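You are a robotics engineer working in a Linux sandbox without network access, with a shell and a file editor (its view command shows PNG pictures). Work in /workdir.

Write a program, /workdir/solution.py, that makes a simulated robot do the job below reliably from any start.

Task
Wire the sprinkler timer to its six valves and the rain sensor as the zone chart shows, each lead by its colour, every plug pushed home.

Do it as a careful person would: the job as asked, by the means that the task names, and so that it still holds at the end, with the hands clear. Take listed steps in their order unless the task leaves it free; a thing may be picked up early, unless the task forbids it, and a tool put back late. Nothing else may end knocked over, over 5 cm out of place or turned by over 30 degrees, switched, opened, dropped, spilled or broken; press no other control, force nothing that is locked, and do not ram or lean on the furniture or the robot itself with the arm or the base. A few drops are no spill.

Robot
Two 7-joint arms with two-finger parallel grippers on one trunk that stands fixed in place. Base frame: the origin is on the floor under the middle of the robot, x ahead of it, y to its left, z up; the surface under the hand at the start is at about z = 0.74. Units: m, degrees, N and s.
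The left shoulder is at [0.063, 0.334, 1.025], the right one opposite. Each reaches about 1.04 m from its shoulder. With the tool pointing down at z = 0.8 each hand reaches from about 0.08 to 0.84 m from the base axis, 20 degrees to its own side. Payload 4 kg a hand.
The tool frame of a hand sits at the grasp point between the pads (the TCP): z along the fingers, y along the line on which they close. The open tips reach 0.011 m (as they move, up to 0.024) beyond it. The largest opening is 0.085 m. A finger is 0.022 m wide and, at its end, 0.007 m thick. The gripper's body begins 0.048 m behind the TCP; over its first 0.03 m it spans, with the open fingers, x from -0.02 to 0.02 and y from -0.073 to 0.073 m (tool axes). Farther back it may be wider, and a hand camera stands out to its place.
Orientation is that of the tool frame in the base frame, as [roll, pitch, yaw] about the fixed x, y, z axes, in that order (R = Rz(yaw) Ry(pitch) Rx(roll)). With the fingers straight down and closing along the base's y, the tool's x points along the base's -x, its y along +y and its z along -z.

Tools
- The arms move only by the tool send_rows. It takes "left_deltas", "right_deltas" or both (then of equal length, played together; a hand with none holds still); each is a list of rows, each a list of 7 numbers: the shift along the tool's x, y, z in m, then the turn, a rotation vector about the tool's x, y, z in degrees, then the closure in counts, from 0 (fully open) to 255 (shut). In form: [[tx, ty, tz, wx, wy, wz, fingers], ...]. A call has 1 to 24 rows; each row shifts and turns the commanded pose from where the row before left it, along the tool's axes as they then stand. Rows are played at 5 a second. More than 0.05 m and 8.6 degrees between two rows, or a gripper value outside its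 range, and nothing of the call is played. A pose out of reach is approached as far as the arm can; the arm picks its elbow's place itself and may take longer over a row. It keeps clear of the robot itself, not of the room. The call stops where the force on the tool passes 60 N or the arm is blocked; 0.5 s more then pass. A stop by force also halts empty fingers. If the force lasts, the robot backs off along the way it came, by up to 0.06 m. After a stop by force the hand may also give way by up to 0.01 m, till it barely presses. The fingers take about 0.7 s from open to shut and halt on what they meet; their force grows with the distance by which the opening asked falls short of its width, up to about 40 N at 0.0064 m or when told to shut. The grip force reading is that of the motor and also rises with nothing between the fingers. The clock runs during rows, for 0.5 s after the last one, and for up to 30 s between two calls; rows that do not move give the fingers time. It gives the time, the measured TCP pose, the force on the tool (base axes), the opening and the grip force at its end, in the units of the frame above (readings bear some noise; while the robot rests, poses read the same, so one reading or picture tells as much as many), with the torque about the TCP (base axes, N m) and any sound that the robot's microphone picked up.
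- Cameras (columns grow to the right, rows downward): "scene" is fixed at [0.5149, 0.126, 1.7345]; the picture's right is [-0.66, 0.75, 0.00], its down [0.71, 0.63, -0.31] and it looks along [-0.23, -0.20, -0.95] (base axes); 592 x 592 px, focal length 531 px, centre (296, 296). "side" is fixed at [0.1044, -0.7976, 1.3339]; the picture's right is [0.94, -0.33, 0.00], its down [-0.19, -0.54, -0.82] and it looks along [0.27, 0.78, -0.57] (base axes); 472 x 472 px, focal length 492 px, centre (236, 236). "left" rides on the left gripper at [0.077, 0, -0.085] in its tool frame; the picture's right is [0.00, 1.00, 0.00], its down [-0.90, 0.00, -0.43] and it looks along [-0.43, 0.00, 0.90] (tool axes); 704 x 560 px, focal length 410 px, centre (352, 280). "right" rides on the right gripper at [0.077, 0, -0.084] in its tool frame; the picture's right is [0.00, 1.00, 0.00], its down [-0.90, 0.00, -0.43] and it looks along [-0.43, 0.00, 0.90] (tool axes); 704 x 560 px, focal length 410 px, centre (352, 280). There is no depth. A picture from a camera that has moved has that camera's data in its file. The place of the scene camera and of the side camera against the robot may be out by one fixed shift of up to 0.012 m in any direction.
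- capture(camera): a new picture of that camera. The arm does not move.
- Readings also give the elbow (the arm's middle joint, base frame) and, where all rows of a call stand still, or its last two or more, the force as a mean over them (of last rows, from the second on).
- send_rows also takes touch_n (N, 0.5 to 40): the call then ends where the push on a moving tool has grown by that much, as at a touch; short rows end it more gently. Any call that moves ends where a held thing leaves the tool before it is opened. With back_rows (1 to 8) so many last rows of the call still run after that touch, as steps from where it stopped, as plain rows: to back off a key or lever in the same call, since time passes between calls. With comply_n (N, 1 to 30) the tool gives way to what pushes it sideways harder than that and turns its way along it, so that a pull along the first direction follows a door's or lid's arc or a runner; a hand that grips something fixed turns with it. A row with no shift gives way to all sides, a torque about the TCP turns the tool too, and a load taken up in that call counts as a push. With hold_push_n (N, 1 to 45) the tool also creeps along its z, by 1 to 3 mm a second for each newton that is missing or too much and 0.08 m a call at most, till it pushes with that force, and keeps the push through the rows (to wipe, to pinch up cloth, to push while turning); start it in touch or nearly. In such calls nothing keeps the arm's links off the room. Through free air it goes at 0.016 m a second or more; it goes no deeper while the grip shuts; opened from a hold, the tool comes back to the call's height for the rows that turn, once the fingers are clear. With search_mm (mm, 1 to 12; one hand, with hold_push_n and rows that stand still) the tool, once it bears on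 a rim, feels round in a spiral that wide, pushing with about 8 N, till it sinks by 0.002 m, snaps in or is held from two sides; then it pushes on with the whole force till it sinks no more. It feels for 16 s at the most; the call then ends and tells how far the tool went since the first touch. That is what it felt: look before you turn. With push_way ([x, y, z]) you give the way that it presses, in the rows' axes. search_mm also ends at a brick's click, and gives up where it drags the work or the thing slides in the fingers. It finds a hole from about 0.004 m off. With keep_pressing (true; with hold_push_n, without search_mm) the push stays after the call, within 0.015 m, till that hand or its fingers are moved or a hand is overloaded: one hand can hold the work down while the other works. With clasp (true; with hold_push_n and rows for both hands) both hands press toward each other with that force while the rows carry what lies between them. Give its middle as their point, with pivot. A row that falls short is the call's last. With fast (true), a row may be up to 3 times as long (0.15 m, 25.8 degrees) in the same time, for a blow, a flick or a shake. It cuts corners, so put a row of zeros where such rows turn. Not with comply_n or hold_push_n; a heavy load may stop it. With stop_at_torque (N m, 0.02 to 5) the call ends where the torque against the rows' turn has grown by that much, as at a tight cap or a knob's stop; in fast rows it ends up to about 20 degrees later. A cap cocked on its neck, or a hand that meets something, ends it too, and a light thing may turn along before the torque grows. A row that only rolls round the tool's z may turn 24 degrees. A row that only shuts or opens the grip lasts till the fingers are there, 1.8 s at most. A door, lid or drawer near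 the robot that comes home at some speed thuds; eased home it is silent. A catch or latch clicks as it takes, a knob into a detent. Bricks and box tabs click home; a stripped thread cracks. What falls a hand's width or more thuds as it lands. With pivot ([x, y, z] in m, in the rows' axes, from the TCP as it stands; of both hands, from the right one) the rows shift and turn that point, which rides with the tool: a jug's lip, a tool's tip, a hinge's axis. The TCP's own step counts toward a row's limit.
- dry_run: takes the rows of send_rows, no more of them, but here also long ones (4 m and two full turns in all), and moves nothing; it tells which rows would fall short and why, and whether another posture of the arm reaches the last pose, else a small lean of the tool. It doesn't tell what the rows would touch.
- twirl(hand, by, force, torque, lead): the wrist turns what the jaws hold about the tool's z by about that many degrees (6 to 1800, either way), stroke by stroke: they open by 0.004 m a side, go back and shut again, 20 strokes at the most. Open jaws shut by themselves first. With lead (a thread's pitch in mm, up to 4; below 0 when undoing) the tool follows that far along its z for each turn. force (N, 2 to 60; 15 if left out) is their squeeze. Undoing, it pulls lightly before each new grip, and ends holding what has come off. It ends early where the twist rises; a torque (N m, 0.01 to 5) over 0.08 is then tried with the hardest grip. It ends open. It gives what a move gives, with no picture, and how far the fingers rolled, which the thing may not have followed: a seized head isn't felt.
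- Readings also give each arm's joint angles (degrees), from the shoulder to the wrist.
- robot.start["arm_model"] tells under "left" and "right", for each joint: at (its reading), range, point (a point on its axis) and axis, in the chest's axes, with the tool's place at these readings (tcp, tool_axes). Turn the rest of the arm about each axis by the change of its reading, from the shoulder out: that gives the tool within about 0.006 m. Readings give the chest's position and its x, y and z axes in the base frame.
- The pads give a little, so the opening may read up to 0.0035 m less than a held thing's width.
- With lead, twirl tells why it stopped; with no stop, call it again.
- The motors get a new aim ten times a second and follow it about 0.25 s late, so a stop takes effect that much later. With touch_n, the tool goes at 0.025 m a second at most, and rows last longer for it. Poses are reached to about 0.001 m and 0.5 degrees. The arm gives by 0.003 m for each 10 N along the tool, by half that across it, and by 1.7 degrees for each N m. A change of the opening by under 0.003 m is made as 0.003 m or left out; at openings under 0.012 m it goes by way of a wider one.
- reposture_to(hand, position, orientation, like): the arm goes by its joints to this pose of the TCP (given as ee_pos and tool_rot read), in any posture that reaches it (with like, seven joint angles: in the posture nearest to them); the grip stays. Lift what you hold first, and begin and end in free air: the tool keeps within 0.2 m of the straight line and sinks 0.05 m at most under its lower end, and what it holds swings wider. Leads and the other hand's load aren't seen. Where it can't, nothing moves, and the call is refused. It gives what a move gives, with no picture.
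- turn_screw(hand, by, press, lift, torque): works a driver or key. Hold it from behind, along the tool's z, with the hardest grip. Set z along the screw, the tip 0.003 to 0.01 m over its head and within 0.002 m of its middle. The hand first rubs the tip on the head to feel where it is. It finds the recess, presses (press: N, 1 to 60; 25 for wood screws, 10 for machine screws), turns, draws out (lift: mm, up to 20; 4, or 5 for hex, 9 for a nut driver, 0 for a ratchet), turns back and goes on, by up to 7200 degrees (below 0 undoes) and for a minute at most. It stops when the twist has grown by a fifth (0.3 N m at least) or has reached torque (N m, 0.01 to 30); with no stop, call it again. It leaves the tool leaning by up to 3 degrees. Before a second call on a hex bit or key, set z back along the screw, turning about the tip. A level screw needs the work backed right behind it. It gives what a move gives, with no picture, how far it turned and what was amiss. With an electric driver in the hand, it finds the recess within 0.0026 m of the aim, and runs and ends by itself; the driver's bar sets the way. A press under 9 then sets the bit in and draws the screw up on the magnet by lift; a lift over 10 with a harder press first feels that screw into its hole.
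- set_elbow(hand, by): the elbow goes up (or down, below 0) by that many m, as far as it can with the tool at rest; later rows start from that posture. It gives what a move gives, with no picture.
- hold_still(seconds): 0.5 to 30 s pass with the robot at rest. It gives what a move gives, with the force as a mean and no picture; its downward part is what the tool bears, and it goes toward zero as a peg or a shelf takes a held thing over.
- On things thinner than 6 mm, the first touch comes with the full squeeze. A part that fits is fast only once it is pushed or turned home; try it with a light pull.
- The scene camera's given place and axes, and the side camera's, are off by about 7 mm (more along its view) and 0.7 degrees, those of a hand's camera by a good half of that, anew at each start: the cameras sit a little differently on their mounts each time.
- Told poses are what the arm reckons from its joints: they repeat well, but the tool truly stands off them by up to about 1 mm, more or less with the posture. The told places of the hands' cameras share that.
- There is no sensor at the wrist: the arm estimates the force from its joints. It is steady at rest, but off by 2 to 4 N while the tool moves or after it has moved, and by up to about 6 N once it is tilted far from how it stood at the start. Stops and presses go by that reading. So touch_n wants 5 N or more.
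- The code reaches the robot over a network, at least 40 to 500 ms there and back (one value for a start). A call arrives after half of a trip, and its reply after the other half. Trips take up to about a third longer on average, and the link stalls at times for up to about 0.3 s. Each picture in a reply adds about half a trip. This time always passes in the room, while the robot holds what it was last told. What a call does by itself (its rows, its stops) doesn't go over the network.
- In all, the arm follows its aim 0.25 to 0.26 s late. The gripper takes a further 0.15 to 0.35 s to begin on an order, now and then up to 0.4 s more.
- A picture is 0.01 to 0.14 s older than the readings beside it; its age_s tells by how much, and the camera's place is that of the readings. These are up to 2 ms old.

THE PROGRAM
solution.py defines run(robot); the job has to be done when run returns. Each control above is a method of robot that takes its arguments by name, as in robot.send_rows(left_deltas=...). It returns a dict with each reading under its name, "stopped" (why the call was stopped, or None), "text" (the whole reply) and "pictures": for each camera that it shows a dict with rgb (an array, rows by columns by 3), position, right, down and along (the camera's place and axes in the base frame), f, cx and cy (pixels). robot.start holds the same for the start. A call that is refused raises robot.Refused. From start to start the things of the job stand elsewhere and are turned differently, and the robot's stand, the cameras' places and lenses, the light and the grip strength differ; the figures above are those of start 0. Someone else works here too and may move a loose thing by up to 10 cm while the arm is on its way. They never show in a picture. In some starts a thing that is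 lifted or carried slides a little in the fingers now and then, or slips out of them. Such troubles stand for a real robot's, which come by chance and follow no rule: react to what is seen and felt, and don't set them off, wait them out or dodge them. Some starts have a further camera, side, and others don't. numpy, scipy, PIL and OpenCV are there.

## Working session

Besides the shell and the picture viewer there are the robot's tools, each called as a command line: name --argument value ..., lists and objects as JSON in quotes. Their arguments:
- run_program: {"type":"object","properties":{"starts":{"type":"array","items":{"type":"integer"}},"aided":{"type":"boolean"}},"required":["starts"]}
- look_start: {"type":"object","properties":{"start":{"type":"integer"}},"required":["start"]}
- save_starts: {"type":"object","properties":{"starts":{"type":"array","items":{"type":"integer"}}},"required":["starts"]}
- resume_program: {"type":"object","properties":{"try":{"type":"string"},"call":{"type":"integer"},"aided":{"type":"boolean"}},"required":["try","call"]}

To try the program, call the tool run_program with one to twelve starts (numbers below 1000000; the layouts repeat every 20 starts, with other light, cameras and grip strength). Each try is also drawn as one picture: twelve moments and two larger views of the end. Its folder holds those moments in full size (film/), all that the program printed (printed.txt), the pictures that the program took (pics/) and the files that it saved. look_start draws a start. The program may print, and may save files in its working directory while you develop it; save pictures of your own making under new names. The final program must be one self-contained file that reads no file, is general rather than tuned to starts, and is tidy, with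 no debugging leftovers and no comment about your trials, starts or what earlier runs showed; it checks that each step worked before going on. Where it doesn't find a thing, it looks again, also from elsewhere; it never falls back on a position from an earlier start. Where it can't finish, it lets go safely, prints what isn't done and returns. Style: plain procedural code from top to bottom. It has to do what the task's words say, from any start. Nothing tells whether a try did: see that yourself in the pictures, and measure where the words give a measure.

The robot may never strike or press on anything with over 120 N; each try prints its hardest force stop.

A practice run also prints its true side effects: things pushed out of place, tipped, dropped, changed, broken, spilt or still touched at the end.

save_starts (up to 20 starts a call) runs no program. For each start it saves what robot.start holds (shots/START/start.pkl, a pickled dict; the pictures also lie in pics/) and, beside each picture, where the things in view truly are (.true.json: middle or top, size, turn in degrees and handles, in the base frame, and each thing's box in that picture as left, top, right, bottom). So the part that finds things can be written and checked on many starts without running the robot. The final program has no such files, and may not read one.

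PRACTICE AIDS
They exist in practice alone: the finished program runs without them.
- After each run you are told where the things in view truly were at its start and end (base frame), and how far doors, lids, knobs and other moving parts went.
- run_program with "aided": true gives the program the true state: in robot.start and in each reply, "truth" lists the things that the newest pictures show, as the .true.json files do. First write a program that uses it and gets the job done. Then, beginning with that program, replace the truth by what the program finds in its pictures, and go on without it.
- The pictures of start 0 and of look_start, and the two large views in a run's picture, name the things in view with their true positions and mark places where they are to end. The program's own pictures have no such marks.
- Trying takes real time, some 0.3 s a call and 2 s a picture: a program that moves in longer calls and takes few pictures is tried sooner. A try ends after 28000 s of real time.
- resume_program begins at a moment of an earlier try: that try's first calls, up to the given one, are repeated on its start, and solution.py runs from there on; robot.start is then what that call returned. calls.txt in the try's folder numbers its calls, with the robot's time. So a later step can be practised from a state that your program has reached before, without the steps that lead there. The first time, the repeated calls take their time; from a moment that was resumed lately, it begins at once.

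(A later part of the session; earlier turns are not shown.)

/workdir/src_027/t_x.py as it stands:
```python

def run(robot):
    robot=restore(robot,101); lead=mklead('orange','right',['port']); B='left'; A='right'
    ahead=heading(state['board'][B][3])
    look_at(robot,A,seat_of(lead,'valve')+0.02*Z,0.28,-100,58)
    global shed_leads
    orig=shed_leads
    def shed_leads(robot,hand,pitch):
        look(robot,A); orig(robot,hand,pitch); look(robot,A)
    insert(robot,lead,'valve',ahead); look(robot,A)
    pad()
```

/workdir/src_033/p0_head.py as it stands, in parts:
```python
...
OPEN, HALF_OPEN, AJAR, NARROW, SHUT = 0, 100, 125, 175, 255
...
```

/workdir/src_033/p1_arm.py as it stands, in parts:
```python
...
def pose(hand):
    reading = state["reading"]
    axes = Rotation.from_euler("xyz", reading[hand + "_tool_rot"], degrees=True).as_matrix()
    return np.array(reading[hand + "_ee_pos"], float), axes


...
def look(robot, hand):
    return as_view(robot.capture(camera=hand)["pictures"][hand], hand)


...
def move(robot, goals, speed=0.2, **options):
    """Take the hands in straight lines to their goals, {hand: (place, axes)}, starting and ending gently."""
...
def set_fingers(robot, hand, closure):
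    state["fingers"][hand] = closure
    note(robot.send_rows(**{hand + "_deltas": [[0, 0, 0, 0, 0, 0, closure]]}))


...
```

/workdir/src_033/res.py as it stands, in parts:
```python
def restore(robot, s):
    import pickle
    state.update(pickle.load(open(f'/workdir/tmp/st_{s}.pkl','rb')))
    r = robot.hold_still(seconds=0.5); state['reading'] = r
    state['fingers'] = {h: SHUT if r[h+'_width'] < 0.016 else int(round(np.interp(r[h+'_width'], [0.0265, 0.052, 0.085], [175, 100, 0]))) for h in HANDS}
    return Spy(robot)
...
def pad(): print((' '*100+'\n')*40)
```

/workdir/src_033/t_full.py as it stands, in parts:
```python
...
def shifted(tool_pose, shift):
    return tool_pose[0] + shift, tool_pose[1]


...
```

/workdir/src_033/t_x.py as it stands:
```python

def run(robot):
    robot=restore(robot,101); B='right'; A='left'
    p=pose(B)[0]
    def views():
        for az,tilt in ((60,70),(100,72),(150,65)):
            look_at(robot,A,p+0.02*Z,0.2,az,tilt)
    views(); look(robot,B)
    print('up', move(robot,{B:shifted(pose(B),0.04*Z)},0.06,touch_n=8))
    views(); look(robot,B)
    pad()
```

```bash
cd /workdir; cat src/p5_plug.py src/p6_grip.py
```

```text
# ---------------------------------------------------------------- finding plugs

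def plug_pattern():
    """Points of a plug's outline as (along the pin, across, weight): inside counts for, outside against."""
    inside = [(a, b) for a in (-10, -6, -2, 2, 6, 10) for b in (-4.5, 0, 4.5)]
    inside += [(a, 0) for a in (-15, -19, -23, -27, -31)]
    outside = [(a, b) for a in (-9, -3, 3, 9) for b in (-11, 11)]
    outside += [(a, b) for a in (-26, -21, -17, 17, 21) for b in (-6.5, 6.5)] + [(28, -2), (28, 2)]
    return np.array([(a / 1000, b / 1000, 1 / len(inside)) for a, b in inside]
                    + [(a / 1000, b / 1000, -1 / len(outside)) for a, b in outside])


def match_at(view, points):
    return map_coordinates(view["match"], np.moveaxis(project(view, points), -1, 0)[::-1], order=1)


def plug_score(view, centres, pin):
    """For each centre, up to 1, how well a plug there with its pin along this direction fits the view."""
    along, across, weight = plug_pattern().T
    sideways = np.cross(pin, centres - view["place"])
    sideways /= np.linalg.norm(sideways, axis=1, keepdims=True)
    points = centres[:, None] + along[:, None] * pin + across[:, None] * sideways[:, None]
    return match_at(view, points) @ weight


def mark_colour(view, valve, distance):
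    """The view with a map of how well each pixel matches a lead's colour, blurred by 1 mm at this distance."""
    return dict(view, match=cv2.GaussianBlur(likeness(view, valve), (0, 0), 0.001 * view["f"] / distance))


def mark_changes(view, before):
    """The view with maps of how much each pixel's brightness, and its tint, differ from an earlier picture."""
    now, then = (np.log(cv2.GaussianBlur(each["rgb"], (0, 0), 1) + 15) for each in (view, before))
    change = now - then - np.median(now - then, axis=(0, 1))
    maps = (np.abs(change).max(axis=2) - 0.04) / 0.1, (np.ptp(change, axis=2) - 0.08) / 0.15
    return [dict(view, match=cv2.GaussianBlur(np.clip(each, 0, 1), (0, 0), 1.5)) for each in maps]


def box_grid(middle, half, step):
    ticks = [np.arange(-round(reach / step), round(reach / step) + 1) * step for reach in half]
    return middle + np.stack(np.meshgrid(*ticks, indexing="ij"), axis=-1).reshape(-1, 3)


def best_plug(views, centres, pins):
    """Score, centre and pin direction of the candidate that fits all the views best."""
    for view in views:
        centres = centres[match_at(view, centres) > 0.5]
    if not len(centres):
        return 0, None, None
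    scores = np.array([np.mean([plug_score(view, centres, pin) for view in views], axis=0) for pin in pins])
    i, j = np.unravel_index(scores.argmax(), scores.shape)
    return scores[i, j], centres[j], pins[i]


def cable_score(view, centre, pin):
    """Up to 1, how well a thin line of the lead's colour runs on from the back of a lying plug."""
    best = 0
    for bend in range(-12, 13):
        ways = np.array([turn(Z, bend * step) @ -pin for step in range(12)])
        line = centre - 0.022 * pin - 0.003 * Z + np.cumsum(0.004 * ways, axis=0)
        beside = 0.006 * np.cross(Z, ways)
        flanks = np.maximum(match_at(view, line + beside), match_at(view, line - beside))
        best = max(best, np.mean(match_at(view, line) - flanks))
    return best


def clear_of_board(view, points):
    """For each point on the table: does the camera see it past the board and the plugs that stand in it?"""
    board = state["board"][view["hand"]]
    clear = np.ones(len(points), bool)
    for height in (LYING_HEIGHT, PORT_HEIGHT + SEATED_HEIGHT, VALVE_HEIGHT + SEATED_HEIGHT):
        share = (height - LYING_HEIGHT) / (view["place"][2] - board[2] - LYING_HEIGHT)
        local = (points + share * (view["place"] - points) - board[:3]) @ turn(Z, board[3])
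        clear &= (np.abs(local[:, 0]) > ROW_GAP / 2 + 0.02) | (np.abs(local[:, 1]) > 3 * VALVE_PITCH + 0.015)
    return clear


def lying_plugs(view, middle, half):
    """The plugs that lie within a level rectangle in this view, best first, as (score, centre, pin direction)."""
    centres = box_grid(middle, (*half, 0), 0.002)
    centres = centres[clear_of_board(view, centres)]
    for step in (X, -X, Y, -Y):
        centres = centres[match_at(view, centres + 0.003 * step) > 0.5]
    if not len(centres):
        return []
    pins = np.array([heading(angle) for angle in range(0, 360, 10)])
    scores = np.array([plug_score(view, centres, pin) for pin in pins])
    found = []
    while scores.max() > 0.55 and len(found) < 12:
        i, j = np.unravel_index(scores.argmax(), scores.shape)
        near = np.linalg.norm(centres - centres[j], axis=1) < 0.014
        options = []
        for pin in (pins[i], -pins[i]):
            score, centre, pin = best_plug([view], box_grid(centres[j], (0.004, 0.004, 0), 0.001),
                                           [turn(Z, angle) @ pin for angle in range(-12, 13, 3)])
            options.append(((2 * score + cable_score(view, centre, pin)) / 3, centre, pin))
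        found.append(max(options, key=lambda option: option[0]))
        scores[:, near] = 0
    return sorted([plug for plug in found if plug[0] > 0.6], key=lambda plug: -plug[0])[:2]


def hanging_plug(view, before, valve, guess, ahead):
    """Where a plug hangs, near the guess and in the upright plane along ahead; None if it is not seen there."""
    centres = guess + box_grid(0, (0.05, 0, 0.03), 0.001) @ frame(Z, ahead).T
    pins = [unit(lean * ahead - Z) for lean in (-0.15, -0.07, 0, 0.07, 0.15)]
    marks = mark_changes(view, before) + [mark_colour(view, valve, 0.2)]
    score, centre, pin, marked = max(((*best_plug([each], centres, pins), each) for each in marks),
                                     key=lambda fit: fit[0])
    dbg("DANGLE", score, centre, None if centre is None else (centre - guess) @ frame(Z, ahead) * 1000)
    if score < 0.75:
        return None
    near = centres[np.linalg.norm(centres - centre, axis=1) < 0.005]
    return np.average(near, axis=0, weights=np.maximum(plug_score(marked, near, pin) - score + 0.1, 0))


def stray_plug(views, valve, guess):
    """Where the plug of a bent lead hangs, anywhere round the guess, from two views; None if it is not seen."""
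    leans = np.arange(-2, 3) * 0.35
    score, centre, _ = best_plug([mark_colour(view, valve, 0.2) for view in views],
                                 box_grid(guess + 0.03 * Z, (0.09, 0.09, 0.045), 0.002),
                                 [unit([x, y, -1]) for x in leans for y in leans])
    dbg("STRAY", score, centre, _)
    return centre if score > 0.7 else None


# ---------------------------------------------------------------- grips and meeting places

def pick_grip(centre, pin, approach):
    """The tool pose that holds a plug crosswise by its front half, with the camera on the cable's side."""
    return centre + 0.014 * pin - 0.0185 * approach, frame(approach, -pin)


def catch_grip(centre, pin, approach):
    """The same, but deeper between the fingers and with the camera on the pin's side."""
    return centre + 0.014 * pin - 0.005 * approach, frame(approach, pin)


def rear_grip(centre, pin, camera_side):
    """The tool pose that holds a plug by its rear half, pin first, as for pushing it in."""
    return centre - 0.021 * pin, frame(pin, camera_side)


def shifted(tool_pose, shift):
    return tool_pose[0] + shift, tool_pose[1]


def backed(tool_pose, distance):
    return shifted(tool_pose, -distance * tool_pose[1][:, 2])


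def arm_line(hand, place, axes):
    """Points along an arm from its foot to its hand, or None where the pose is out of comfortable reach."""
    angles = posture(hand, place, axes)
    if angles is None or angles[3] > 135:
        return None
    corners = [*arm_chain(hand, angles)[2][[0, 1, 3, 5]], place - 0.2 * axes[:, 2]]
    return np.concatenate([np.linspace(a, b, 8) for a, b in zip(corners, corners[1:])])


def clearance(poses):
    lines = [arm_line(hand, *poses[hand]) for hand in HANDS]
    if any(line is None for line in lines):
        return 0
    return np.linalg.norm(lines[0][:, None] - lines[1], axis=2).min()


def lying_grip(hand, centre, pin):
    """The least lean with which a hand reaches a lying plug, and the tool pose; the pose is None if there is none."""
    outward = centre - state["start"]["arm_model"][hand]["point"][1]
    for askew in (0, 12, -12):
        for lean in sorted(range(-18, 19, 3), key=abs):
            place, axes = pick_grip(centre + 0.0003 * abs(lean) * Z, pin, turn(np.cross(Z, outward), lean) @ -Z)
            grip = place, axes @ turn(Z, askew)
            if posture(hand, *grip) is not None:
                return abs(lean) + abs(askew), grip
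    return 90, None


def crosswise(feeder, ahead, pin=-Z):
    """The direction in which the feeding hand points when the other one faces this way."""
    return SIDE[feeder] * unit(np.cross(pin, ahead))


def loop_overlap(point):
    """How far a point lies, seen from above, within the reach of the loops that the wired leads make."""
    sockets = socket_points(state["board"]["left"])
    middles = [(sockets[lead["port"]] + sockets[7 + lead["valve"]]) / 2
               for lead in state["leads"] if len(lead["plugged"]) == 2]
    return max([0] + [LOOP_REACH - np.hypot(*(point - middle)[:2]) for middle in middles])


def side_meeting(feeder, far_plug):
    """Where, beside the board, the first plug changes hands: its place and pin, and the way the taker faces.

    The other plug is to hang clear of the loops, near where it lies, with room for both arms."""
    taker, side = OTHER[feeder], SIDE[feeder]
    spots = box_grid(np.array([0.46, state["board"][feeder][1] + 0.28 * side, 0.895]), (0.15, 0.06, 0), 0.015)
    for spot in sorted(spots, key=lambda spot: np.hypot(*(spot - far_plug)[:2]) + 10 * loop_overlap(spot)):
        for angle in range(-10, 41, 5):
            ahead = heading(side * angle)
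            across = crosswise(feeder, ahead)
            centre, pin = spot + HANG_BEHIND * ahead, turn(np.cross(ahead, Z), 55) @ -Z
            taking, catching = rear_grip(centre, pin, ahead), catch_grip(spot, -Z, across)
            lifting = shifted(taking, HANG_LIFT * Z)
            stages = [(pick_grip(centre, pin, across), taking), (catching, lifting),
                      (shifted(catching, 0.1 * Z), lifting), (backed(catching, 0.11), lifting)]
            if all(clearance({feeder: a, taker: b}) > 0.21 for a, b in stages):
                dbg("MEET", angle, centre, spot - far_plug, loop_overlap(spot))
                return centre, pin, ahead
    return None


def high_meeting(feeder, port):
    """The same for the second plug: above the plugged leads, leaning so that both hands come from above."""
    ahead = heading(-15 * SIDE[feeder])
    across = crosswise(feeder, ahead)
    centre = (port - 0.11 * ahead - 0.04 * across) * [1, 1, 0] + 1.02 * Z
    return centre, turn(np.cross(Z, across), 40) @ -Z, ahead
```

```bash
cd /workdir; cat src/p7_steps.py
```

```text
# ---------------------------------------------------------------- looking round

def rise(robot, hand, height):
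    place, axes = pose(hand)
    return place[2] > height - 0.01 or move(robot, {hand: (np.append(place[:2], height), axes)}, 0.15)


def park(robot, hand):
    rise(robot, hand, 1.03)
    rest = np.array([0.42, 0.36 * SIDE[hand], 1.08]), frame(-Z, X)
    return arrived(hand, *rest) or swing(robot, hand, *rest)


def survey(robot, target, distance):
    """Find the board near a target, measure it and both cameras, and take the colours of the valve caps."""
    state["mount"] = {hand: np.zeros(6) for hand in HANDS}
    park(robot, "right")
    first = look_at(robot, "left", target, 0.42, 180, 25)
    board = find_board(first) if first else None
    if board is None:
        return False
    views = [first]
    for hand in HANDS:
        park(robot, OTHER[hand])
        for azimuth, tilt in ((-90, 25), (0, 25), (90, 25), (180, 45)):
            view = look_at(robot, hand, board[:3] + 0.06 * Z, distance, azimuth, tilt)
            views += [view] if view else []
    if not fit_board(views, board):
        return False
    learn_face(views)
    read_caps(views)
    dbg("BOARD", state["board"], state["mount"])
    return True


def find_chart(robot):
    """The valve for each port as the chart behind the board shows it, or None."""
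    for hand in reversed(HANDS):
        park(robot, OTHER[hand])
        for aside, distance, tilt in ((0, 0.42, 50), (0.08, 0.46, 55), (-0.08, 0.46, 45), (0, 0.52, 60), (0, 0.36, 40)):
            view = look_at(robot, hand, state["board"][hand][:3] + [0.26, aside, 0.11], distance, 180, tilt)
            chart = view and read_chart(view)
            dbg("CHART", chart)
            if chart:
                return chart
    return None


def overview(robot, hand, spot=(0, 0.3, 0.26)):
    """A picture of the table on this hand's side of the board, from a spot given as (ahead, outward, up)."""
    rise(robot, hand, 1.0)
    swing(robot, hand, state["board"][hand][:3] + np.multiply(spot, [1, SIDE[hand], 1]), frame(-Z, SIDE[hand] * Y))
    set_fingers(robot, hand, NARROW)
    return look(robot, hand)


def plugs_beside(view, valve):
    """The plugs in this valve's colour that an overview shows on its side of the board."""
    middle = state["board"][view["hand"]][:3] + [0, 0.27 * SIDE[view["hand"]], LYING_HEIGHT]
    return lying_plugs(mark_colour(view, valve, 0.35), middle, (0.22, 0.28))


def plan_leads(robot, chart):
    """The leads in working order: side by side, from far to near, each picked up by the hand on its side."""
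    seen = {}
    for hand in HANDS:
        park(robot, OTHER[hand])
        view = overview(robot, hand)
        seen[hand] = [plugs_beside(view, valve) for valve in range(7)]
    leads = []
    for port, valve in enumerate(chart):
        feeder = max(HANDS, key=lambda hand: sum(plug[0] for plug in seen[hand][valve]))
        dbg("PLAN", valve, feeder, {hand: [round(float(plug[0]), 2) for plug in seen[hand][valve]] for hand in HANDS})
        leads.append({"port": port, "valve": valve, "feeder": feeder, "taker": OTHER[feeder], "plugged": [], "picks": 0,
                      "distance": max((plug[1][0] for plug in seen[feeder][valve]), default=0)})
    return sorted(leads, key=lambda lead: (SIDE[lead["feeder"]], -lead["distance"]))


# ---------------------------------------------------------------- pushing a plug home

def socket_of(lead, end):
    """The mouth of the lead's port or valve socket."""
    return socket_points(state["board"][lead["taker"]])[lead["port"] if end == "port" else 7 + lead["valve"]]


def aim_offsets():
    """Offsets in tool axes that cover the ground round a socket, likeliest first."""
    lattice = [0.003 * np.array([i + j / 2, 0.8 * j, 0]) for i in range(-4, 5) for j in range(-2, 3)]
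    return sorted(lattice, key=lambda offset: np.hypot(offset[0], 1.3 * offset[1]))[:21]


def press(robot, hand, lowest, firm_below=0):
    """Press down in short, yielding steps till the plug snaps home or sinks no more, then ease off.

    Below the height firm_below, the press goes on up to its full force even where the plug has stopped."""
    step = {hand + "_deltas": [[0, 0, 0.002, 0, 0, 0, SHUT]], "comply_n": 3}
    idle, trace, home = state["reading"][hand + "_contact_force"][2], [], False
    aimed = height = pose(hand)[0][2]
    while has_plug(hand) and height > lowest:
        push = note(robot.send_rows(**step))[hand + "_contact_force"][2] - idle
        aimed, height = aimed - 0.002, pose(hand)[0][2]
        stalled = any(3 < old < push - 7 and then - height < 0.00007 * (push - old) for then, old in trace)
        trace.append((height, push))
        if home or push > 50 or state["reading"]["stopped"]:
            home = home or heard("snap")
            break
        home = heard("snap")
        if stalled and height > firm_below and not home:
            break
    if not state["reading"]["stopped"]:
        note(robot.send_rows(**{hand + "_deltas": [[0, 0, float(aimed - height), 0, 0, 0, SHUT]]}))
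    return home


def shed_leads(robot, hand, pitch):
    """Take the plug round its socket, just above the rim, so that any lead caught under it slips off."""
    angles = np.radians(np.arange(0, 541, 30))
    ring = np.column_stack([np.cos(angles), np.sin(angles)]) * [0.016, min(0.016, pitch - 0.027)]
    shifts = np.diff(np.vstack([[0, 0], ring, [0, 0]]), axis=0)
    rows = [[*map(float, shift), 0, 0, 0, 0, SHUT] for shift in shifts]
    note(robot.send_rows(**{hand + "_deltas": rows}, touch_n=12))


def seat(robot, hand, place, axes, pitch, attempt):
    """Feel the height of a socket's rim with the pin, clear the way, find the hole and push the plug home."""
    move(robot, {hand: (place + 0.007 * (-1) ** attempt * axes[:, 1] + 0.02 * Z, axes)}, 0.05)
    if press(robot, hand, place[2] - 0.012):
        return True
    rim = pose(hand)[0][2]
    dbg("RIM", (rim - place[2]) * 1000)
    if rim < place[2]:
        return False
    for count, offset in enumerate(aim_offsets()):
        aim = np.append((place + axes @ offset)[:2], rim + 0.0012), axes
        move(robot, {hand: shifted(pose(hand), 0.002 * Z)}, 0.04)
        move(robot, {hand: aim}, 0.04)
        if count == 0:
            shed_leads(robot, hand, pitch)
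            move(robot, {hand: aim}, 0.04)
        dbg("AIM", offset * 1000, (pose(hand)[0] - aim[0]) * 1000, count == 0 and look(robot, hand) and "")
        home = press(robot, hand, rim - 0.02, rim - (0.0065 if attempt < 2 else 0.0015))
        dbg("SEAT", home, (pose(hand)[0] - place) @ axes * 1000, "depth", (rim - pose(hand)[0][2]) * 1000)
        if home or not has_plug(hand) or pose(hand)[0][2] < rim - 0.0015:
            return home
    return False


def lift_along(robot, hand, goals):
    """Lift a hand through these poses; at a pull it goes all the way back by the way it came."""
    start = pose(hand)
    if not goals or lift(robot, hand, goals[0]) and lift_along(robot, hand, goals[1:]):
        return True
    move(robot, {hand: start}, 0.05)
    return False


def withdraw(robot, hand):
    """Let go of a seated plug and rise; if a lead has caught on the hand, come down and try other ways out."""
    set_fingers(robot, hand, NARROW)
    move(robot, {hand: shifted(pose(hand), 0.02 * Z)}, 0.06)
    place, axes = pose(hand)
    top = np.append(place[:2], 1.0), axes
    if lift(robot, hand, top):
        return True
    set_fingers(robot, hand, AJAR)
    for across, twist in ((0, 0), (-0.03, 0), (0.03, 0), (0, -45), (0, 45)):
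        for ahead in (-0.035, 0.035):
            dbg("SNAG", across, twist, ahead, look(robot, hand) and "")
            beside = place + ahead * axes[:, 0]
            above = beside + across * axes[:, 1] + 0.07 * Z
            if lift_along(robot, hand, [(beside, axes), (above, turn(Z, twist) @ axes), top]):
                dbg("FREED")
                return True
    return False


def insert(robot, lead, end, ahead):
    """The taker pushes its plug home in the lead's port or valve, lets go and rises."""
    taker, pitch = lead["taker"], {"port": PORT_PITCH, "valve": VALVE_PITCH}[end]
    place, axes = rear_grip(socket_of(lead, end) + SEATED_HEIGHT * Z, -Z, ahead)
    if not move(robot, {taker: (place + 0.05 * Z, axes)}, 0.1):
        return False
    for attempt in range(3):
        if has_plug(taker) and seat(robot, taker, place, axes, pitch, attempt):
            lead["plugged"].append(end)
            state["caught"] = not withdraw(robot, taker)
            return True
        move(robot, {taker: (np.append(pose(taker)[0][:2], place[2] + 0.022), axes)}, 0.04)
    move(robot, {taker: (np.append(place[:2], 1.0), axes)}, 0.15)
    return False


# ---------------------------------------------------------------- the steps for one lead

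def hanging_poses(lead):
    """The poses in which the taker holds the lead up and the feeder holds its hanging plug."""
    centre, pin, ahead = lead["meeting"]
    across = crosswise(lead["feeder"], ahead)
    hanging = centre - HANG_BEHIND * ahead - 0.011 * Z + 0.002 * across
    return hanging, {lead["taker"]: shifted(rear_grip(centre, pin, ahead), HANG_LIFT * Z),
                     lead["feeder"]: catch_grip(hanging, -Z, across)}


def lay_down(robot, lead, hand):
    """Bring the plug in this hand down on the table beside the board, leaning as far as the arm's reach asks."""
    board, port = state["board"][hand], socket_of(lead, "port")
    side = np.sign(port[1] - board[1]) if lead["plugged"] else SIDE[lead["feeder"]]
    spot = board[:3] + [0.05, 0.23 * side, 0.035]
    outward = spot - state["start"]["arm_model"][hand]["point"][1]
    for lean in range(0, 61, 10):
        down = turn(np.cross(outward, Z), lean) @ -Z
        axes = frame(down, SIDE[hand] * Y if hand == lead["feeder"] else X)
        above = np.append(spot[:2], max(pose(hand)[0][2], 0.92))
        if posture(hand, above, axes) is not None:
            break
    park(robot, OTHER[hand])
    move(robot, {hand: (above, axes)}, 0.1)
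    move(robot, {hand: (spot, axes)}, 0.08, touch_n=11)


def let_go(robot, lead):
    """Lay whatever the hands hold on the table, and open them."""
    feeder = lead["feeder"]
    if all(map(holds, HANDS)):
        move(robot, hanging_poses(lead)[1], 0.1)
        set_fingers(robot, feeder, HALF_OPEN)
        move(robot, {feeder: backed(pose(feeder), 0.11)}, 0.1)
    for hand in sorted(HANDS, key=holds):
        if holds(hand):
            lay_down(robot, lead, hand)
        if state["fingers"][hand] == SHUT:
            set_fingers(robot, hand, NARROW)
            move(robot, {hand: backed(pose(hand), 0.06)}, 0.1)


def find_lead(robot, lead):
    """The lead's lying plugs, looked for from several spots and on both sides of the board."""
    spots = [(0, 0.3, 0.26), (0.08, 0.2, 0.3), (-0.08, 0.22, 0.3), (0, 0.42, 0.32), (-0.08, 0.08, 0.32)]
    for feeder in (lead["feeder"], lead["taker"]):
        park(robot, OTHER[feeder])
        for spot in np.roll(spots, -(lead["picks"] // 2), axis=0):
            plugs = plugs_beside(overview(robot, feeder, spot), lead["valve"])
            dbg("PLUGS", plugs)
            if plugs:
                lead.update(feeder=feeder, taker=OTHER[feeder])
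                return plugs
    return []


def grasp(robot, hand, grip):
    """Come down round a lying plug and shut on it; a finger that lands on another lead first brushes it aside."""
    over = shifted(grip, 0.018 * Z)
    if not (roll(robot, hand, grip[1]) and move(robot, {hand: over}, 0.05, touch_n=12)):
        return False
    for _ in range(3):
        move(robot, {hand: grip}, 0.03, touch_n=14)
        if pose(hand)[0][2] < grip[0][2] + 0.0095:
            break
        dbg("BRUSH")
        set_fingers(robot, hand, AJAR)
        move(robot, {hand: over}, 0.05)
        set_fingers(robot, hand, NARROW)
    set_fingers(robot, hand, SHUT)
    if not has_plug(hand):
        set_fingers(robot, hand, NARROW)
    return has_plug(hand)


def pick(robot, lead):
    """The feeder finds the lead and lifts a plug crosswise, coming and going on the outer side of any loop."""
    let_go(robot, lead)
    plugs = find_lead(robot, lead)
    lead["picks"] += 1
    if not plugs:
        return False
    feeder, taker, side = lead["feeder"], lead["taker"], SIDE[lead["feeder"]]
    plugs.sort(key=lambda plug: lying_grip(feeder, *plug[1:])[0] + plug[1][0], reverse=lead["picks"] % 2 == 0)
    _, centre, pin = plugs[0]
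    grip = lying_grip(feeder, centre, pin)[1]
    lead["meeting"] = (high_meeting(feeder, socket_of(lead, "port")) if lead["plugged"]
                       else side_meeting(feeder, plugs[-1][1]))
    if grip is None or lead["meeting"] is None:
        return False
    outward = loop_overlap(grip[0]) * side * Y
    aside = shifted(grip, outward + 0.15 * Z + 0.07 * side * np.cross(Z, pin))
    if not (roll(robot, feeder, grip[1]) and move(robot, {feeder: aside})):
        return False
    if not lead["plugged"]:
        swing(robot, taker, *shifted(rear_grip(*lead["meeting"]), -0.24 * side * Y + 0.14 * Z))
    views = [mark_colour(look(robot, feeder), lead["valve"], 0.26)]
    for way in (outward, 0):
        if not move(robot, {feeder: shifted(grip, way + 0.07 * Z)}, 0.05, touch_n=12):
            return False
    views.append(mark_colour(look(robot, feeder), lead["valve"], 0.2))
    plugs = lying_plugs(views[1], centre, (0.016, 0.016))
    if not plugs:
        return False
    _, centre, pin = plugs[0]
    score, found, _ = best_plug(views, box_grid(centre, (0.008, 0.008, 0.014), 0.001), [pin])
    dbg("NEAR", plugs[0], "STEREO", score, found is not None and (found - centre) * 1000)
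    grip = lying_grip(feeder, found if score > 0.7 and abs(found[2] - centre[2]) > 0.0055 else centre, pin)[1]
    if grip is None or not grasp(robot, feeder, grip):
        return False
    move(robot, {feeder: shifted(pose(feeder), outward + 0.125 * Z - 0.02 * pin)}, 0.12)
    dbg(look(robot, feeder) and "")
    return roll(robot, feeder, frame(-Z, side * Y)) and has_plug(feeder)


def hand_over(robot, lead, centre, pin, ahead):
    """The taker grips the feeder's plug from behind; then the feeder lets go and draws back."""
    feeder, taker = lead["feeder"], lead["taker"]
    grip = shifted(rear_grip(centre, pin, ahead), (state["board"][taker] - state["board"][feeder])[:3])
    state["fingers"][taker] = HALF_OPEN
    if not (move(robot, {taker: backed(grip, 0.06)}) and has_plug(feeder) and move(robot, {taker: grip}, 0.06)):
        return False
    set_fingers(robot, taker, SHUT)
    if not has_plug(taker):
        set_fingers(robot, taker, HALF_OPEN)
        move(robot, {taker: backed(grip, 0.06)}, 0.06)
        return False
    set_fingers(robot, feeder, NARROW)
    move(robot, {feeder: backed(pose(feeder), 0.11)}, 0.12)
    dbg(look(robot, taker) and "")
    if lead["plugged"]:
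        move(robot, {feeder: shifted(pose(feeder), 0.14 * SIDE[feeder] * Y)})
    return has_plug(taker)


def first_handover(robot, lead):
    """The plug that the feeder has picked up changes hands."""
    centre, pin, ahead = lead["meeting"]
    if lead["plugged"]:
        rise(robot, lead["feeder"], centre[2] - 0.04)
    return (move(robot, {lead["feeder"]: pick_grip(centre, pin, crosswise(lead["feeder"], ahead, pin))}, 0.12)
            and move(robot, {lead["taker"]: shifted(backed(rear_grip(centre, pin, ahead), 0.06), 0.09 * Z)})
            and hand_over(robot, lead, centre, pin, ahead))


def catch(robot, lead):
    """The taker lifts the lead till its other plug hangs free, and the feeder takes that plug crosswise."""
    feeder, taker, ahead = lead["feeder"], lead["taker"], lead["meeting"][2]
    guess, poses = hanging_poses(lead)
    watching, top = shifted(backed(poses[feeder], 0.11), 0.075 * Z), poses[taker]
    state["fingers"][feeder] = OPEN
    if np.linalg.norm((pose(taker)[0] - top[0])[:2]) > 0.03:
        if not (rise(robot, taker, top[0][2]) and move(robot, {taker: top, feeder: watching}, 0.1)):
            return False
    if not (move(robot, {feeder: watching}) and lift(robot, taker, shifted(top, -0.155 * Z))):
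        return False
    before = look(robot, feeder)
    if not (lift(robot, taker, shifted(top, -0.098 * Z), 0.005) and lift(robot, taker, top)):
        return False
    view = look(robot, feeder)
    found = hanging_plug(view, before, lead["valve"], guess, ahead)
    if found is None:
        move(robot, {feeder: backed(poses[feeder], 0.13)}, 0.1)
        found = stray_plug([view, look(robot, feeder)], lead["valve"], guess)
    if found is None or not has_plug(taker):
        return False
    grip = shifted(poses[feeder], found - guess - 0.001 * Z)
    if move(robot, {feeder: backed(grip, 0.06)}, 0.1) and move(robot, {feeder: grip}, 0.08):
        set_fingers(robot, feeder, SHUT)
    dbg(look(robot, feeder) and "")
    if not has_plug(feeder):
        set_fingers(robot, feeder, OPEN)
        move(robot, {feeder: backed(grip, 0.11)}, 0.1)
    return has_plug(feeder)


def sight_board(robot, lead, end, ahead, others):
    """The taker looks down at the timer from over a socket, from further spots if need be."""
    height = {"port": 0.252, "valve": 0.182}[end]
    for aside, tilt in ((0, 12), (0.04, 20), (-0.04, 20)):
        over = socket_of(lead, end) + height * Z + aside * np.cross(Z, ahead)
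        goals = {lead["taker"]: rear_grip(over, turn(np.cross(ahead, Z), tilt) @ -Z, ahead), **others}
        if move(robot, goals, 0.1) and follow_board(look(robot, lead["taker"])):
            return True
    return False


def plug_port(robot, lead):
    """Both hands carry the lead over the board, and the taker pushes its plug into the timer."""
    feeder, taker = lead["feeder"], lead["taker"]
    centre, pin, ahead = lead["high"] = high_meeting(feeder, socket_of(lead, "port"))
    holding = catch_grip(centre, pin, crosswise(feeder, ahead, pin))
    place, axes = pose(feeder)
    raised = np.append(place[:2], holding[0][2]), turn(axes[:, 1], 40) @ axes
    if place[2] < holding[0][2] - 0.05 and not lift(robot, feeder, raised):
        move(robot, {feeder: backed(pose(feeder), 0.05)}, 0.05)
        return False
    if not sight_board(robot, lead, "port", ahead, {feeder: shifted(holding, -0.02 * ahead)}):
        return False
    centre, pin, ahead = lead["high"] = high_meeting(feeder, socket_of(lead, "port"))
    goals = {taker: rear_grip(socket_of(lead, "port") + 0.122 * Z, -Z, ahead),
             feeder: catch_grip(centre, pin, crosswise(feeder, ahead, pin))}
    return move(robot, goals, 0.1) and all(map(has_plug, HANDS)) and insert(robot, lead, "port", ahead)


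def second_handover(robot, lead):
    """The plug that the feeder has caught changes hands."""
    centre, pin, ahead = lead["high"]
    feeder, taker = lead["feeder"], lead["taker"]
    clear = socket_of(lead, "port") + 0.06 * crosswise(feeder, ahead) + 0.312 * Z
    state["fingers"][taker] = NARROW
    return (arrived(feeder, *catch_grip(centre, pin, crosswise(feeder, ahead, pin)))
            and move(robot, {taker: rear_grip(clear, pin - Z, ahead)})
            and move(robot, {taker: backed(rear_grip(centre, pin, ahead), 0.11)})
            and hand_over(robot, lead, centre, pin, ahead))


def plug_valve(robot, lead):
    ahead = heading(state["board"][lead["taker"]][3])
    return sight_board(robot, lead, "valve", ahead, {}) and insert(robot, lead, "valve", ahead)


def next_step(lead, last):
    """What to do next, going by what the hands hold and what is plugged in."""
    feeding, taking = has_plug(lead["feeder"]), has_plug(lead["taker"])
    if taking:
        return plug_valve if lead["plugged"] else plug_port if feeding else catch
    if feeding and last in (pick, first_handover):
        return first_handover
    if feeding and last in (plug_port, second_handover):
        return second_handover
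    return pick


def wire(robot, lead):
    """Plug in both ends of one lead, going on from whatever state a failed step leaves."""
    step, outcomes = None, []
    while len(lead["plugged"]) < 2 and len(outcomes) < 30 and sum(not worked for _, worked in outcomes) < 8:
        step = pick if outcomes[-2:] == [(step, False)] * 2 else next_step(lead, step)
        dbg("--", step.__name__)
        outcomes.append((step, bool(step(robot, lead))))
        if not outcomes[-1][1]: dbg("FAILED", step.__name__)  # dbg
        if state["caught"]:
            return
    let_go(robot, lead)


# ---------------------------------------------------------------- the job

def inspect(robot, leads):
    """Look at the board from both sides, and count no end as plugged in whose socket is seen to be empty."""
    park(robot, "right")
    for azimuth in (0, 180):
        view = look_at(robot, "left", state["board"]["left"][:3] + 0.08 * Z, 0.38, azimuth, 25)
        if view and follow_board(view):
            for lead in leads:
                lead["plugged"] = [end for end in lead["plugged"]
                                   if find_hole(view, socket_of(lead, end), 0.002) is None]


def run(robot):
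    robot = Spy(robot)  # dbg
    state.update(start=robot.start, reading=robot.start, fingers={hand: OPEN for hand in HANDS}, caught=False)
    chart = None
    for x, y, distance in ((0.43, 0, 0.31), (0.45, 0.15, 0.34), (0.45, -0.15, 0.29), (0.55, 0, 0.32)):
        chart = chart or survey(robot, np.array([x, y, 0.8]), distance) and find_chart(robot)
    if not chart:
        print("Not done: the timer and its zone chart could not be made out, so no lead is wired.")
    leads = state["leads"] = plan_leads(robot, chart) if chart else []
    for lead in leads:
        if not state["caught"]:
            state["colour"] = COL[lead["valve"]]  # dbg
            dbg("==== LEAD", state["colour"])
            wire(robot, lead)
    state["colour"] = None  # dbg
    if state["caught"]:
        print("Not done: a hand is caught in a lead and stays where it is, so as not to drag the board.")
        for hand in HANDS:
            set_fingers(robot, hand, NARROW)
    else:
        if leads:
            inspect(robot, leads)
        for hand in HANDS:
            park(robot, hand)
    for lead in leads:
        for end in sorted({"port", "valve"} - set(lead["plugged"])):
            print(f"Not done: the lead for port {lead['port'] + 1} is not plugged in at its {end}.")
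    dbg((" " * 100 + "\n") * 40)
```

```bash
cd /workdir; cat src/t_x.py src/res.py; grep -v '^ *$' runs/034_start236/printed.txt | cut -c1-200; cat tmp/g1.py
```

```text
def run(robot):
    robot=restore(robot,101); B='right'; A='left'
    p=pose(B)[0]
    print(look_at(robot,A,p+0.05*Z,0.27,150,62) is not None); look(robot,B)
    set_fingers(robot,B,NARROW); look(robot,A); look(robot,B)
    for k in range(7):
        print('up', move(robot,{B:shifted(pose(B),0.02*Z)},0.05,touch_n=11)); look(robot,A); look(robot,B)
    pad()

def restore(robot, s):
    import pickle
    state.update(pickle.load(open(f'/workdir/tmp/st_{s}.pkl','rb')))
    r = robot.hold_still(seconds=0.5); state['reading'] = r
    state['fingers'] = {h: SHUT if r[h+'_width'] < 0.016 else int(round(np.interp(r[h+'_width'], [0.0265, 0.052, 0.085], [175, 100, 0]))) for h in HANDS}
    return Spy(robot)
COL=['red','green','yellow','blue','orange','purple','white']
def mklead(name, feeder, plugged=()):
    v=COL.index(name); state['colour']=name
    return dict(port=[1,4,0,5,2,3,6].index(v), valve=v, feeder=feeder, taker=OTHER[feeder], plugged=list(plugged))
def pad(): print((' '*100+'\n')*40)
  #1 1150.2 repo l [0.2941, 0.0045, 1.006] [-180, 36, 150] F [2.2, 2.1, -3.1] w 0.0264 q [55, 0, -17, 128, 47, 33, 102] 
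  #3 capture left
True
  #4 capture right
  #5 1153.0 send r [0.4019, -0.0572, 0.852] [180, 0, -3] F [-0.6, 0.6, 1.6] w 0.0269 q [25, 33, -20, 104, 16, 46, -56] 
  #6 capture left
  #7 capture right
  #8 1155.2 send r [0.4014, -0.0571, 0.8621] [180, 0, -4] F [-2.2, 2.1, -4.5] w 0.0264 q [24, 32, -21, 103, 14, 48, -55] ["stopped in row 5 (right hand): the force on the tool changed by as much as wa
up False
  #9 capture left
  #10 capture right
  #11 1157.3 send r [0.4029, -0.0571, 0.8845] [180, 0, -4] F [-0.8, 0.4, 0.6] w 0.0269 q [24, 30, -21, 101, 14, 51, -54] ['heard: pop']
up True
  #12 capture left
  #13 capture right
  #14 1159.4 send r [0.4027, -0.0574, 0.9033] [180, 0, -4] F [0.3, -0.4, -0.1] w 0.0269 q [23, 28, -22, 100, 13, 54, -54] 
up True
  #15 capture left
  #16 capture right
  #17 1161.5 send r [0.4028, -0.0569, 0.9236] [180, 0, -4] F [-0.2, -0.7, 0.4] w 0.0269 q [23, 27, -22, 98, 12, 58, -53] 
up True
  #18 capture left
  #19 capture right
  #20 1163.6 send r [0.4031, -0.057, 0.9437] [180, 0, -4] F [-0.5, -0.8, 0.2] w 0.0269 q [23, 25, -22, 96, 11, 61, -52] 
up True
  #21 capture left
  #22 capture right
  #23 1165.7 send r [0.4029, -0.0576, 0.9635] [180, 0, -4] F [0.5, -1.0, -0.1] w 0.0269 q [22, 24, -23, 94, 10, 64, -51] 
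up True
  #24 capture left
  #25 capture right
  #26 1167.8 send r [0.4023, -0.0573, 0.9835] [180, 0, -4] F [0.7, 0.7, -0.4] w 0.0269 q [22, 23, -23, 92, 9, 67, -51] 
up True
  #27 capture left
  #28 capture right
exec(open('/workdir/tmp/common.py').read())
def pics(run): return sorted([f for f in glob.glob(f'/workdir/runs/{run}/pics/*.png') if '/000_' not in f], key=lambda f:int(os.path.basename(f).split('_')[0]))
def loadv(f):
    c=json.load(open(f[:-4]+'.json')); c['rgb']=cv2.imread(f)[:,:,::-1].copy()
    v=as_view(c,os.path.basename(f)[:-4].split('_')[1]); v['file']=f; return v
def setup(run):
    s=int(run.split('start')[1]); reset(s)
    cache=f'/workdir/tmp/cache_{run}.pkl'
    vs=[loadv(f) for f in pics(run)[:9]]
    if os.path.exists(cache): state.update(pickle.load(open(cache,'rb')))
    else:
        b=find_board(vs[0]); assert fit_board(vs,b); pickle.dump({k:state[k] for k in ('mount','board')},open(cache,'wb'))
    read_caps(vs); return vs
if __name__=='__main__':
    vs=setup('033_start240')
    print(state['white'], [(COL[i],round(abs(c),2),round(np.degrees(np.angle(c)))) for i,c in enumerate(state['colours'])])
    ims=[]
    for n in ('745','748','751','762'):
        v=loadv(f'runs/033_start240/pics/{n}_left.png'); l=likeness(v,2); ims.append(np.uint8(l*255))
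        for c in ([0.301,0.138,0.7555],[0.337,0.138,0.7555]):
            px=project(v,np.array(c)).round().astype(int); rgb=v['rgb'][px[1]-3:px[1]+4,px[0]-3:px[0]+4]; ch=chroma(rgb,'left').mean()
            print(n,px,rgb.mean((0,1)).round(),round(abs(ch),2),round(np.degrees(np.angle(ch))),l[px[1],px[0]], lying_plugs(mark_colour(v,2,0.2),np.array(c),(0.016,0.016)))
    tile(ims,2,0.7)
```

```bash
cd /workdir; cat tmp/common.py; grep -v '^ *$' runs/034_start236/printed.txt | sed -n 7p; python - <<'E'
import cv2,numpy as np
fs=['668_left','671_left','674_left','677_left','669_right','672_right','675_right','678_right']
ims=[cv2.imread(f'runs/034_start236/pics/{f}.png') for f in fs]
rows=[np.hstack(ims[:2]),np.hstack(ims[2:4])]
cv2.imwrite('tmp/m.png',np.vstack(rows))
rows=[np.hstack(ims[4:6]),np.hstack(ims[6:8])]
cv2.imwrite('tmp/m2.png',np.vstack(rows))
E
```

```text
import pickle,time,glob,json,sys,os
for f in sorted(glob.glob('/workdir/src/p[0-9]*.py'))+['/workdir/src/dbg.py']: exec(open(f).read())
def loadv(f):
    c=json.load(open(f[:-4]+'.json')); c['rgb']=cv2.imread(f)[:,:,::-1].copy()
    v=as_view(c,os.path.basename(f)[4:-4]); v['file']=f; return v
def pics(run): return [f for f in sorted(glob.glob(f'/workdir/runs/{run}/pics/*.png')) if '/000_' not in f]
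def bgr(v): return v['rgb'][:,:,::-1].astype(np.uint8).copy()
def reset(k=0):
    state['mount']={h:np.zeros(6) for h in HANDS+('scene','side')}
    state['start']=pickle.load(open(f'/workdir/shots/{k%20}/start.pkl','rb'))
def tile(ims,cols,sc=1.0,out='/workdir/tmp/m.png'):
    ims=[cv2.resize(i,None,fx=sc,fy=sc,interpolation=cv2.INTER_AREA if sc<1 else cv2.INTER_CUBIC) for i in ims]
    ims=[np.dstack([i]*3) if i.ndim==2 else i for i in ims]
    H=max(i.shape[0] for i in ims);W=max(i.shape[1] for i in ims)
    M=np.zeros(((len(ims)+cols-1)//cols*H,cols*W,3),np.uint8)
    for k,i in enumerate(ims): M[k//cols*H:k//cols*H+i.shape[0],k%cols*W:k%cols*W+i.shape[1]]=i
    cv2.imwrite(out,M)
  #7 capture right
```

View /workdir/tmp/m.png

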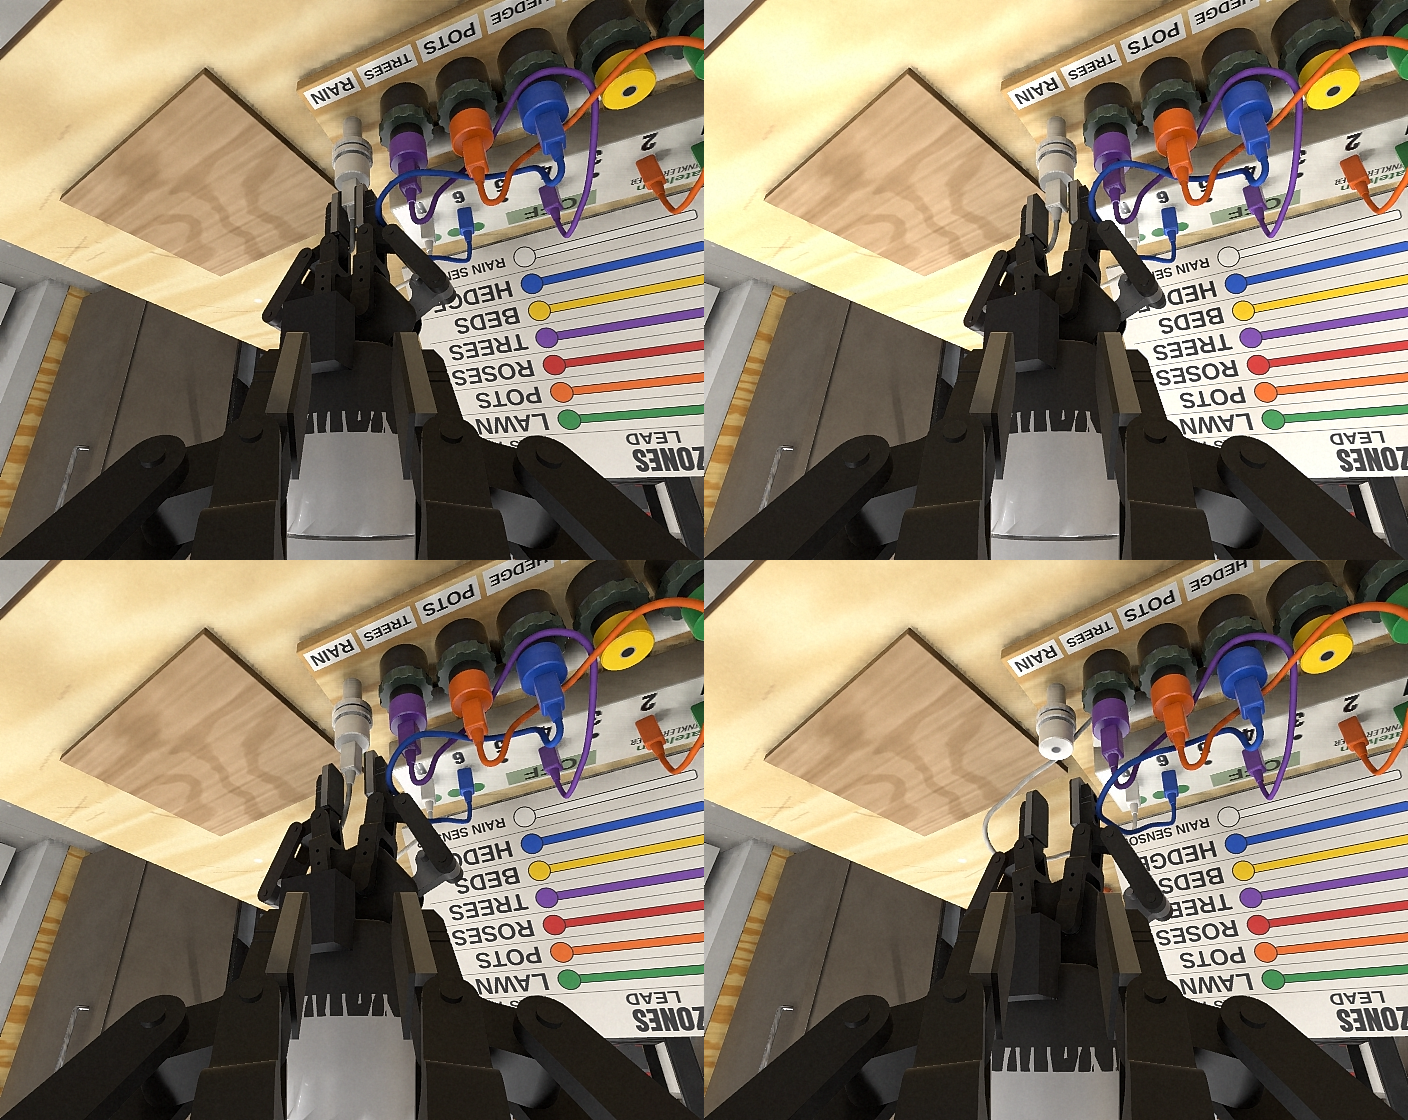

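View /workdir/tmp/m2.png

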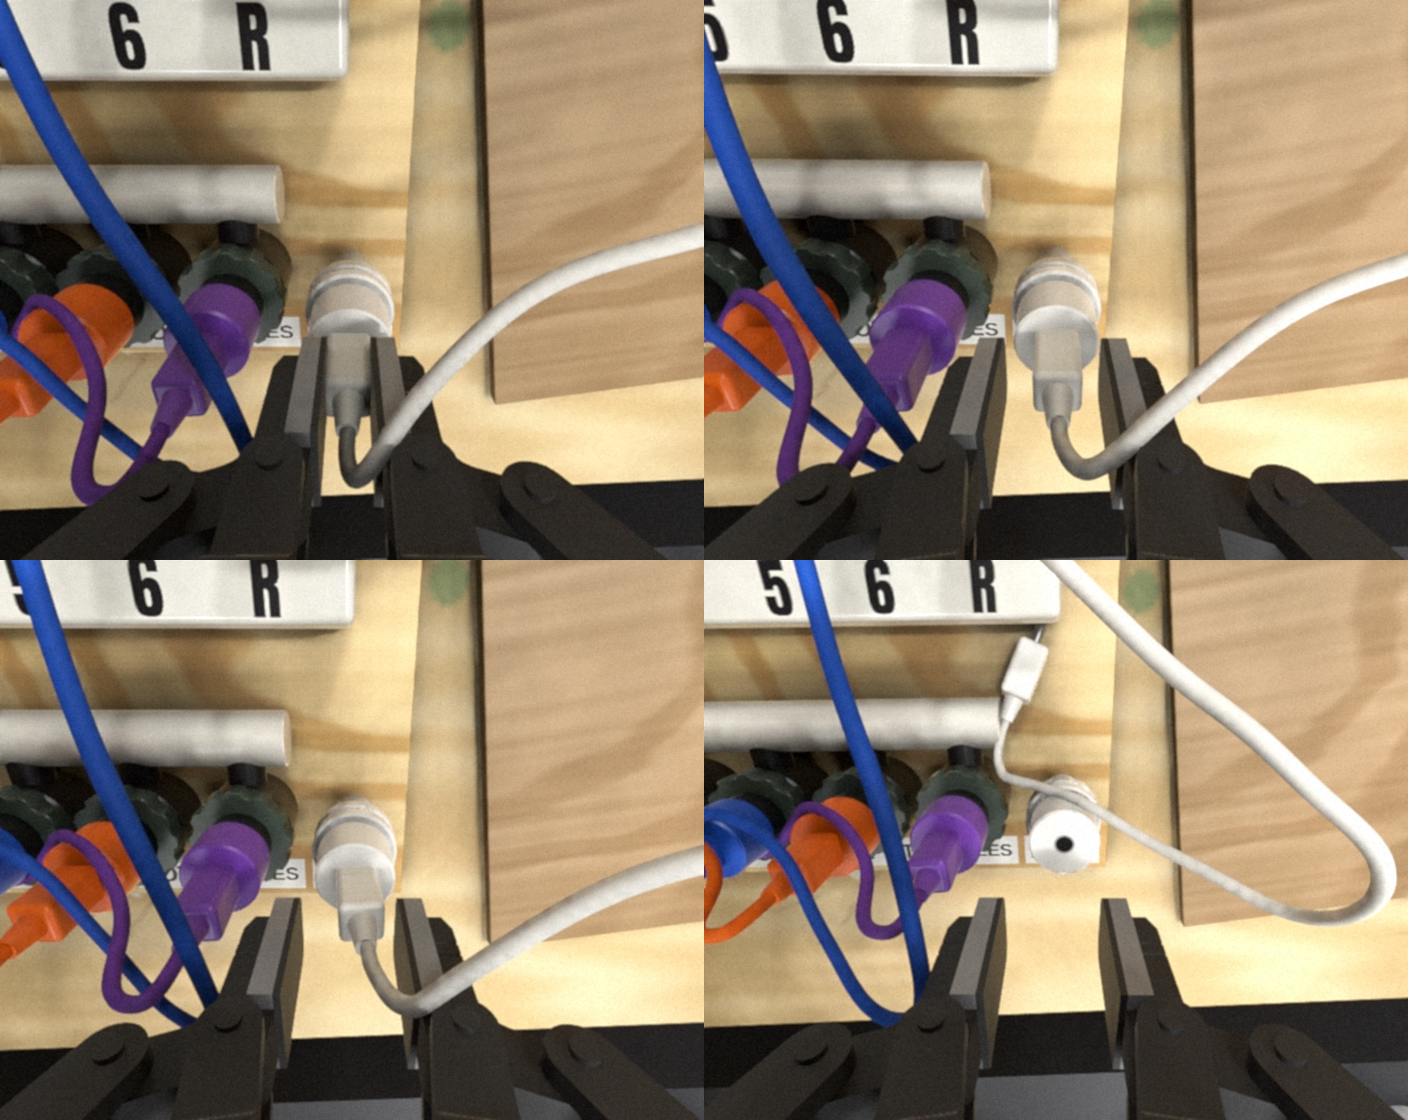

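```bash
cd /workdir; cat src/dbg.py; cat > src/t_x.py <<'E'

def run(robot):
    robot=restore(robot,101); B='right'; A='left'
    set_fingers(robot,B,NARROW)
    p,a=pose(B)
    print('back', move(robot,{B:(p-0.015*a[:,0]+0.004*Z,a)},0.05,touch_n=11)); look(robot,B)
    for k in range(3):
        print('up', move(robot,{B:shifted(pose(B),0.02*Z)},0.05,touch_n=11)); look(robot,B)
    pad()
E
./mk.sh src/res.py src/t_x.py
```

```text
np.set_printoptions(precision=4, suppress=True, linewidth=200)
class Spy:
    def __init__(self, robot):
        self.robot, self.start, self.Refused, self.n = robot, robot.start, robot.Refused, 0
    def __getattr__(self, name):
        def call(**kw):
            try:
                r = getattr(self.robot, name)(**kw)
            except self.Refused as e:
                print('   REFUSED', name, str(e)[:60]); raise
            self.n += 1
            if name == 'capture':
                print(f'  #{self.n} capture', kw['camera'])
                if 'truth' in r and state.get('colour'):
                    ts = [t for t in r['truth'] if t['name'] == state['colour'] + ' plug']
                    rel = [(h[0], np.round((t['centre'] - pose(h)[0]) @ pose(h)[1] * 1000).tolist()) for t in ts for h in HANDS if state['fingers'][h] == SHUT and np.linalg.norm(t['centre'] - pose(h)[0]) < 0.05]
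                    print('        T', [(t['centre'], t.get('tilt')) for t in ts], 'INHAND', rel)
                return r
            hs = [kw['hand']] if 'hand' in kw else [h for h in HANDS if h + '_deltas' in kw]
            ex = [l[:140] for l in r['text'].split('\n') if not l.startswith(('left_', 'right_', 'chest', 'time_s')) and 'joints allow' not in l]
            for h in hs:
                print(f'  #{self.n} {r["time_s"]} {name[:4]} {h[0]}', r[h + '_ee_pos'], [round(v) for v in r[h + '_tool_rot']], 'F', r[h + '_contact_force'], 'w', r[h + '_width'], 'q', [round(v) for v in r[h + '_joint angles']], ex or '')
            return r
        return call

COL=['red','green','yellow','blue','orange','purple','white']
def dbg(*a): print(*[np.round(x,4) if isinstance(x,(float,np.floating)) else x for x in a])
```

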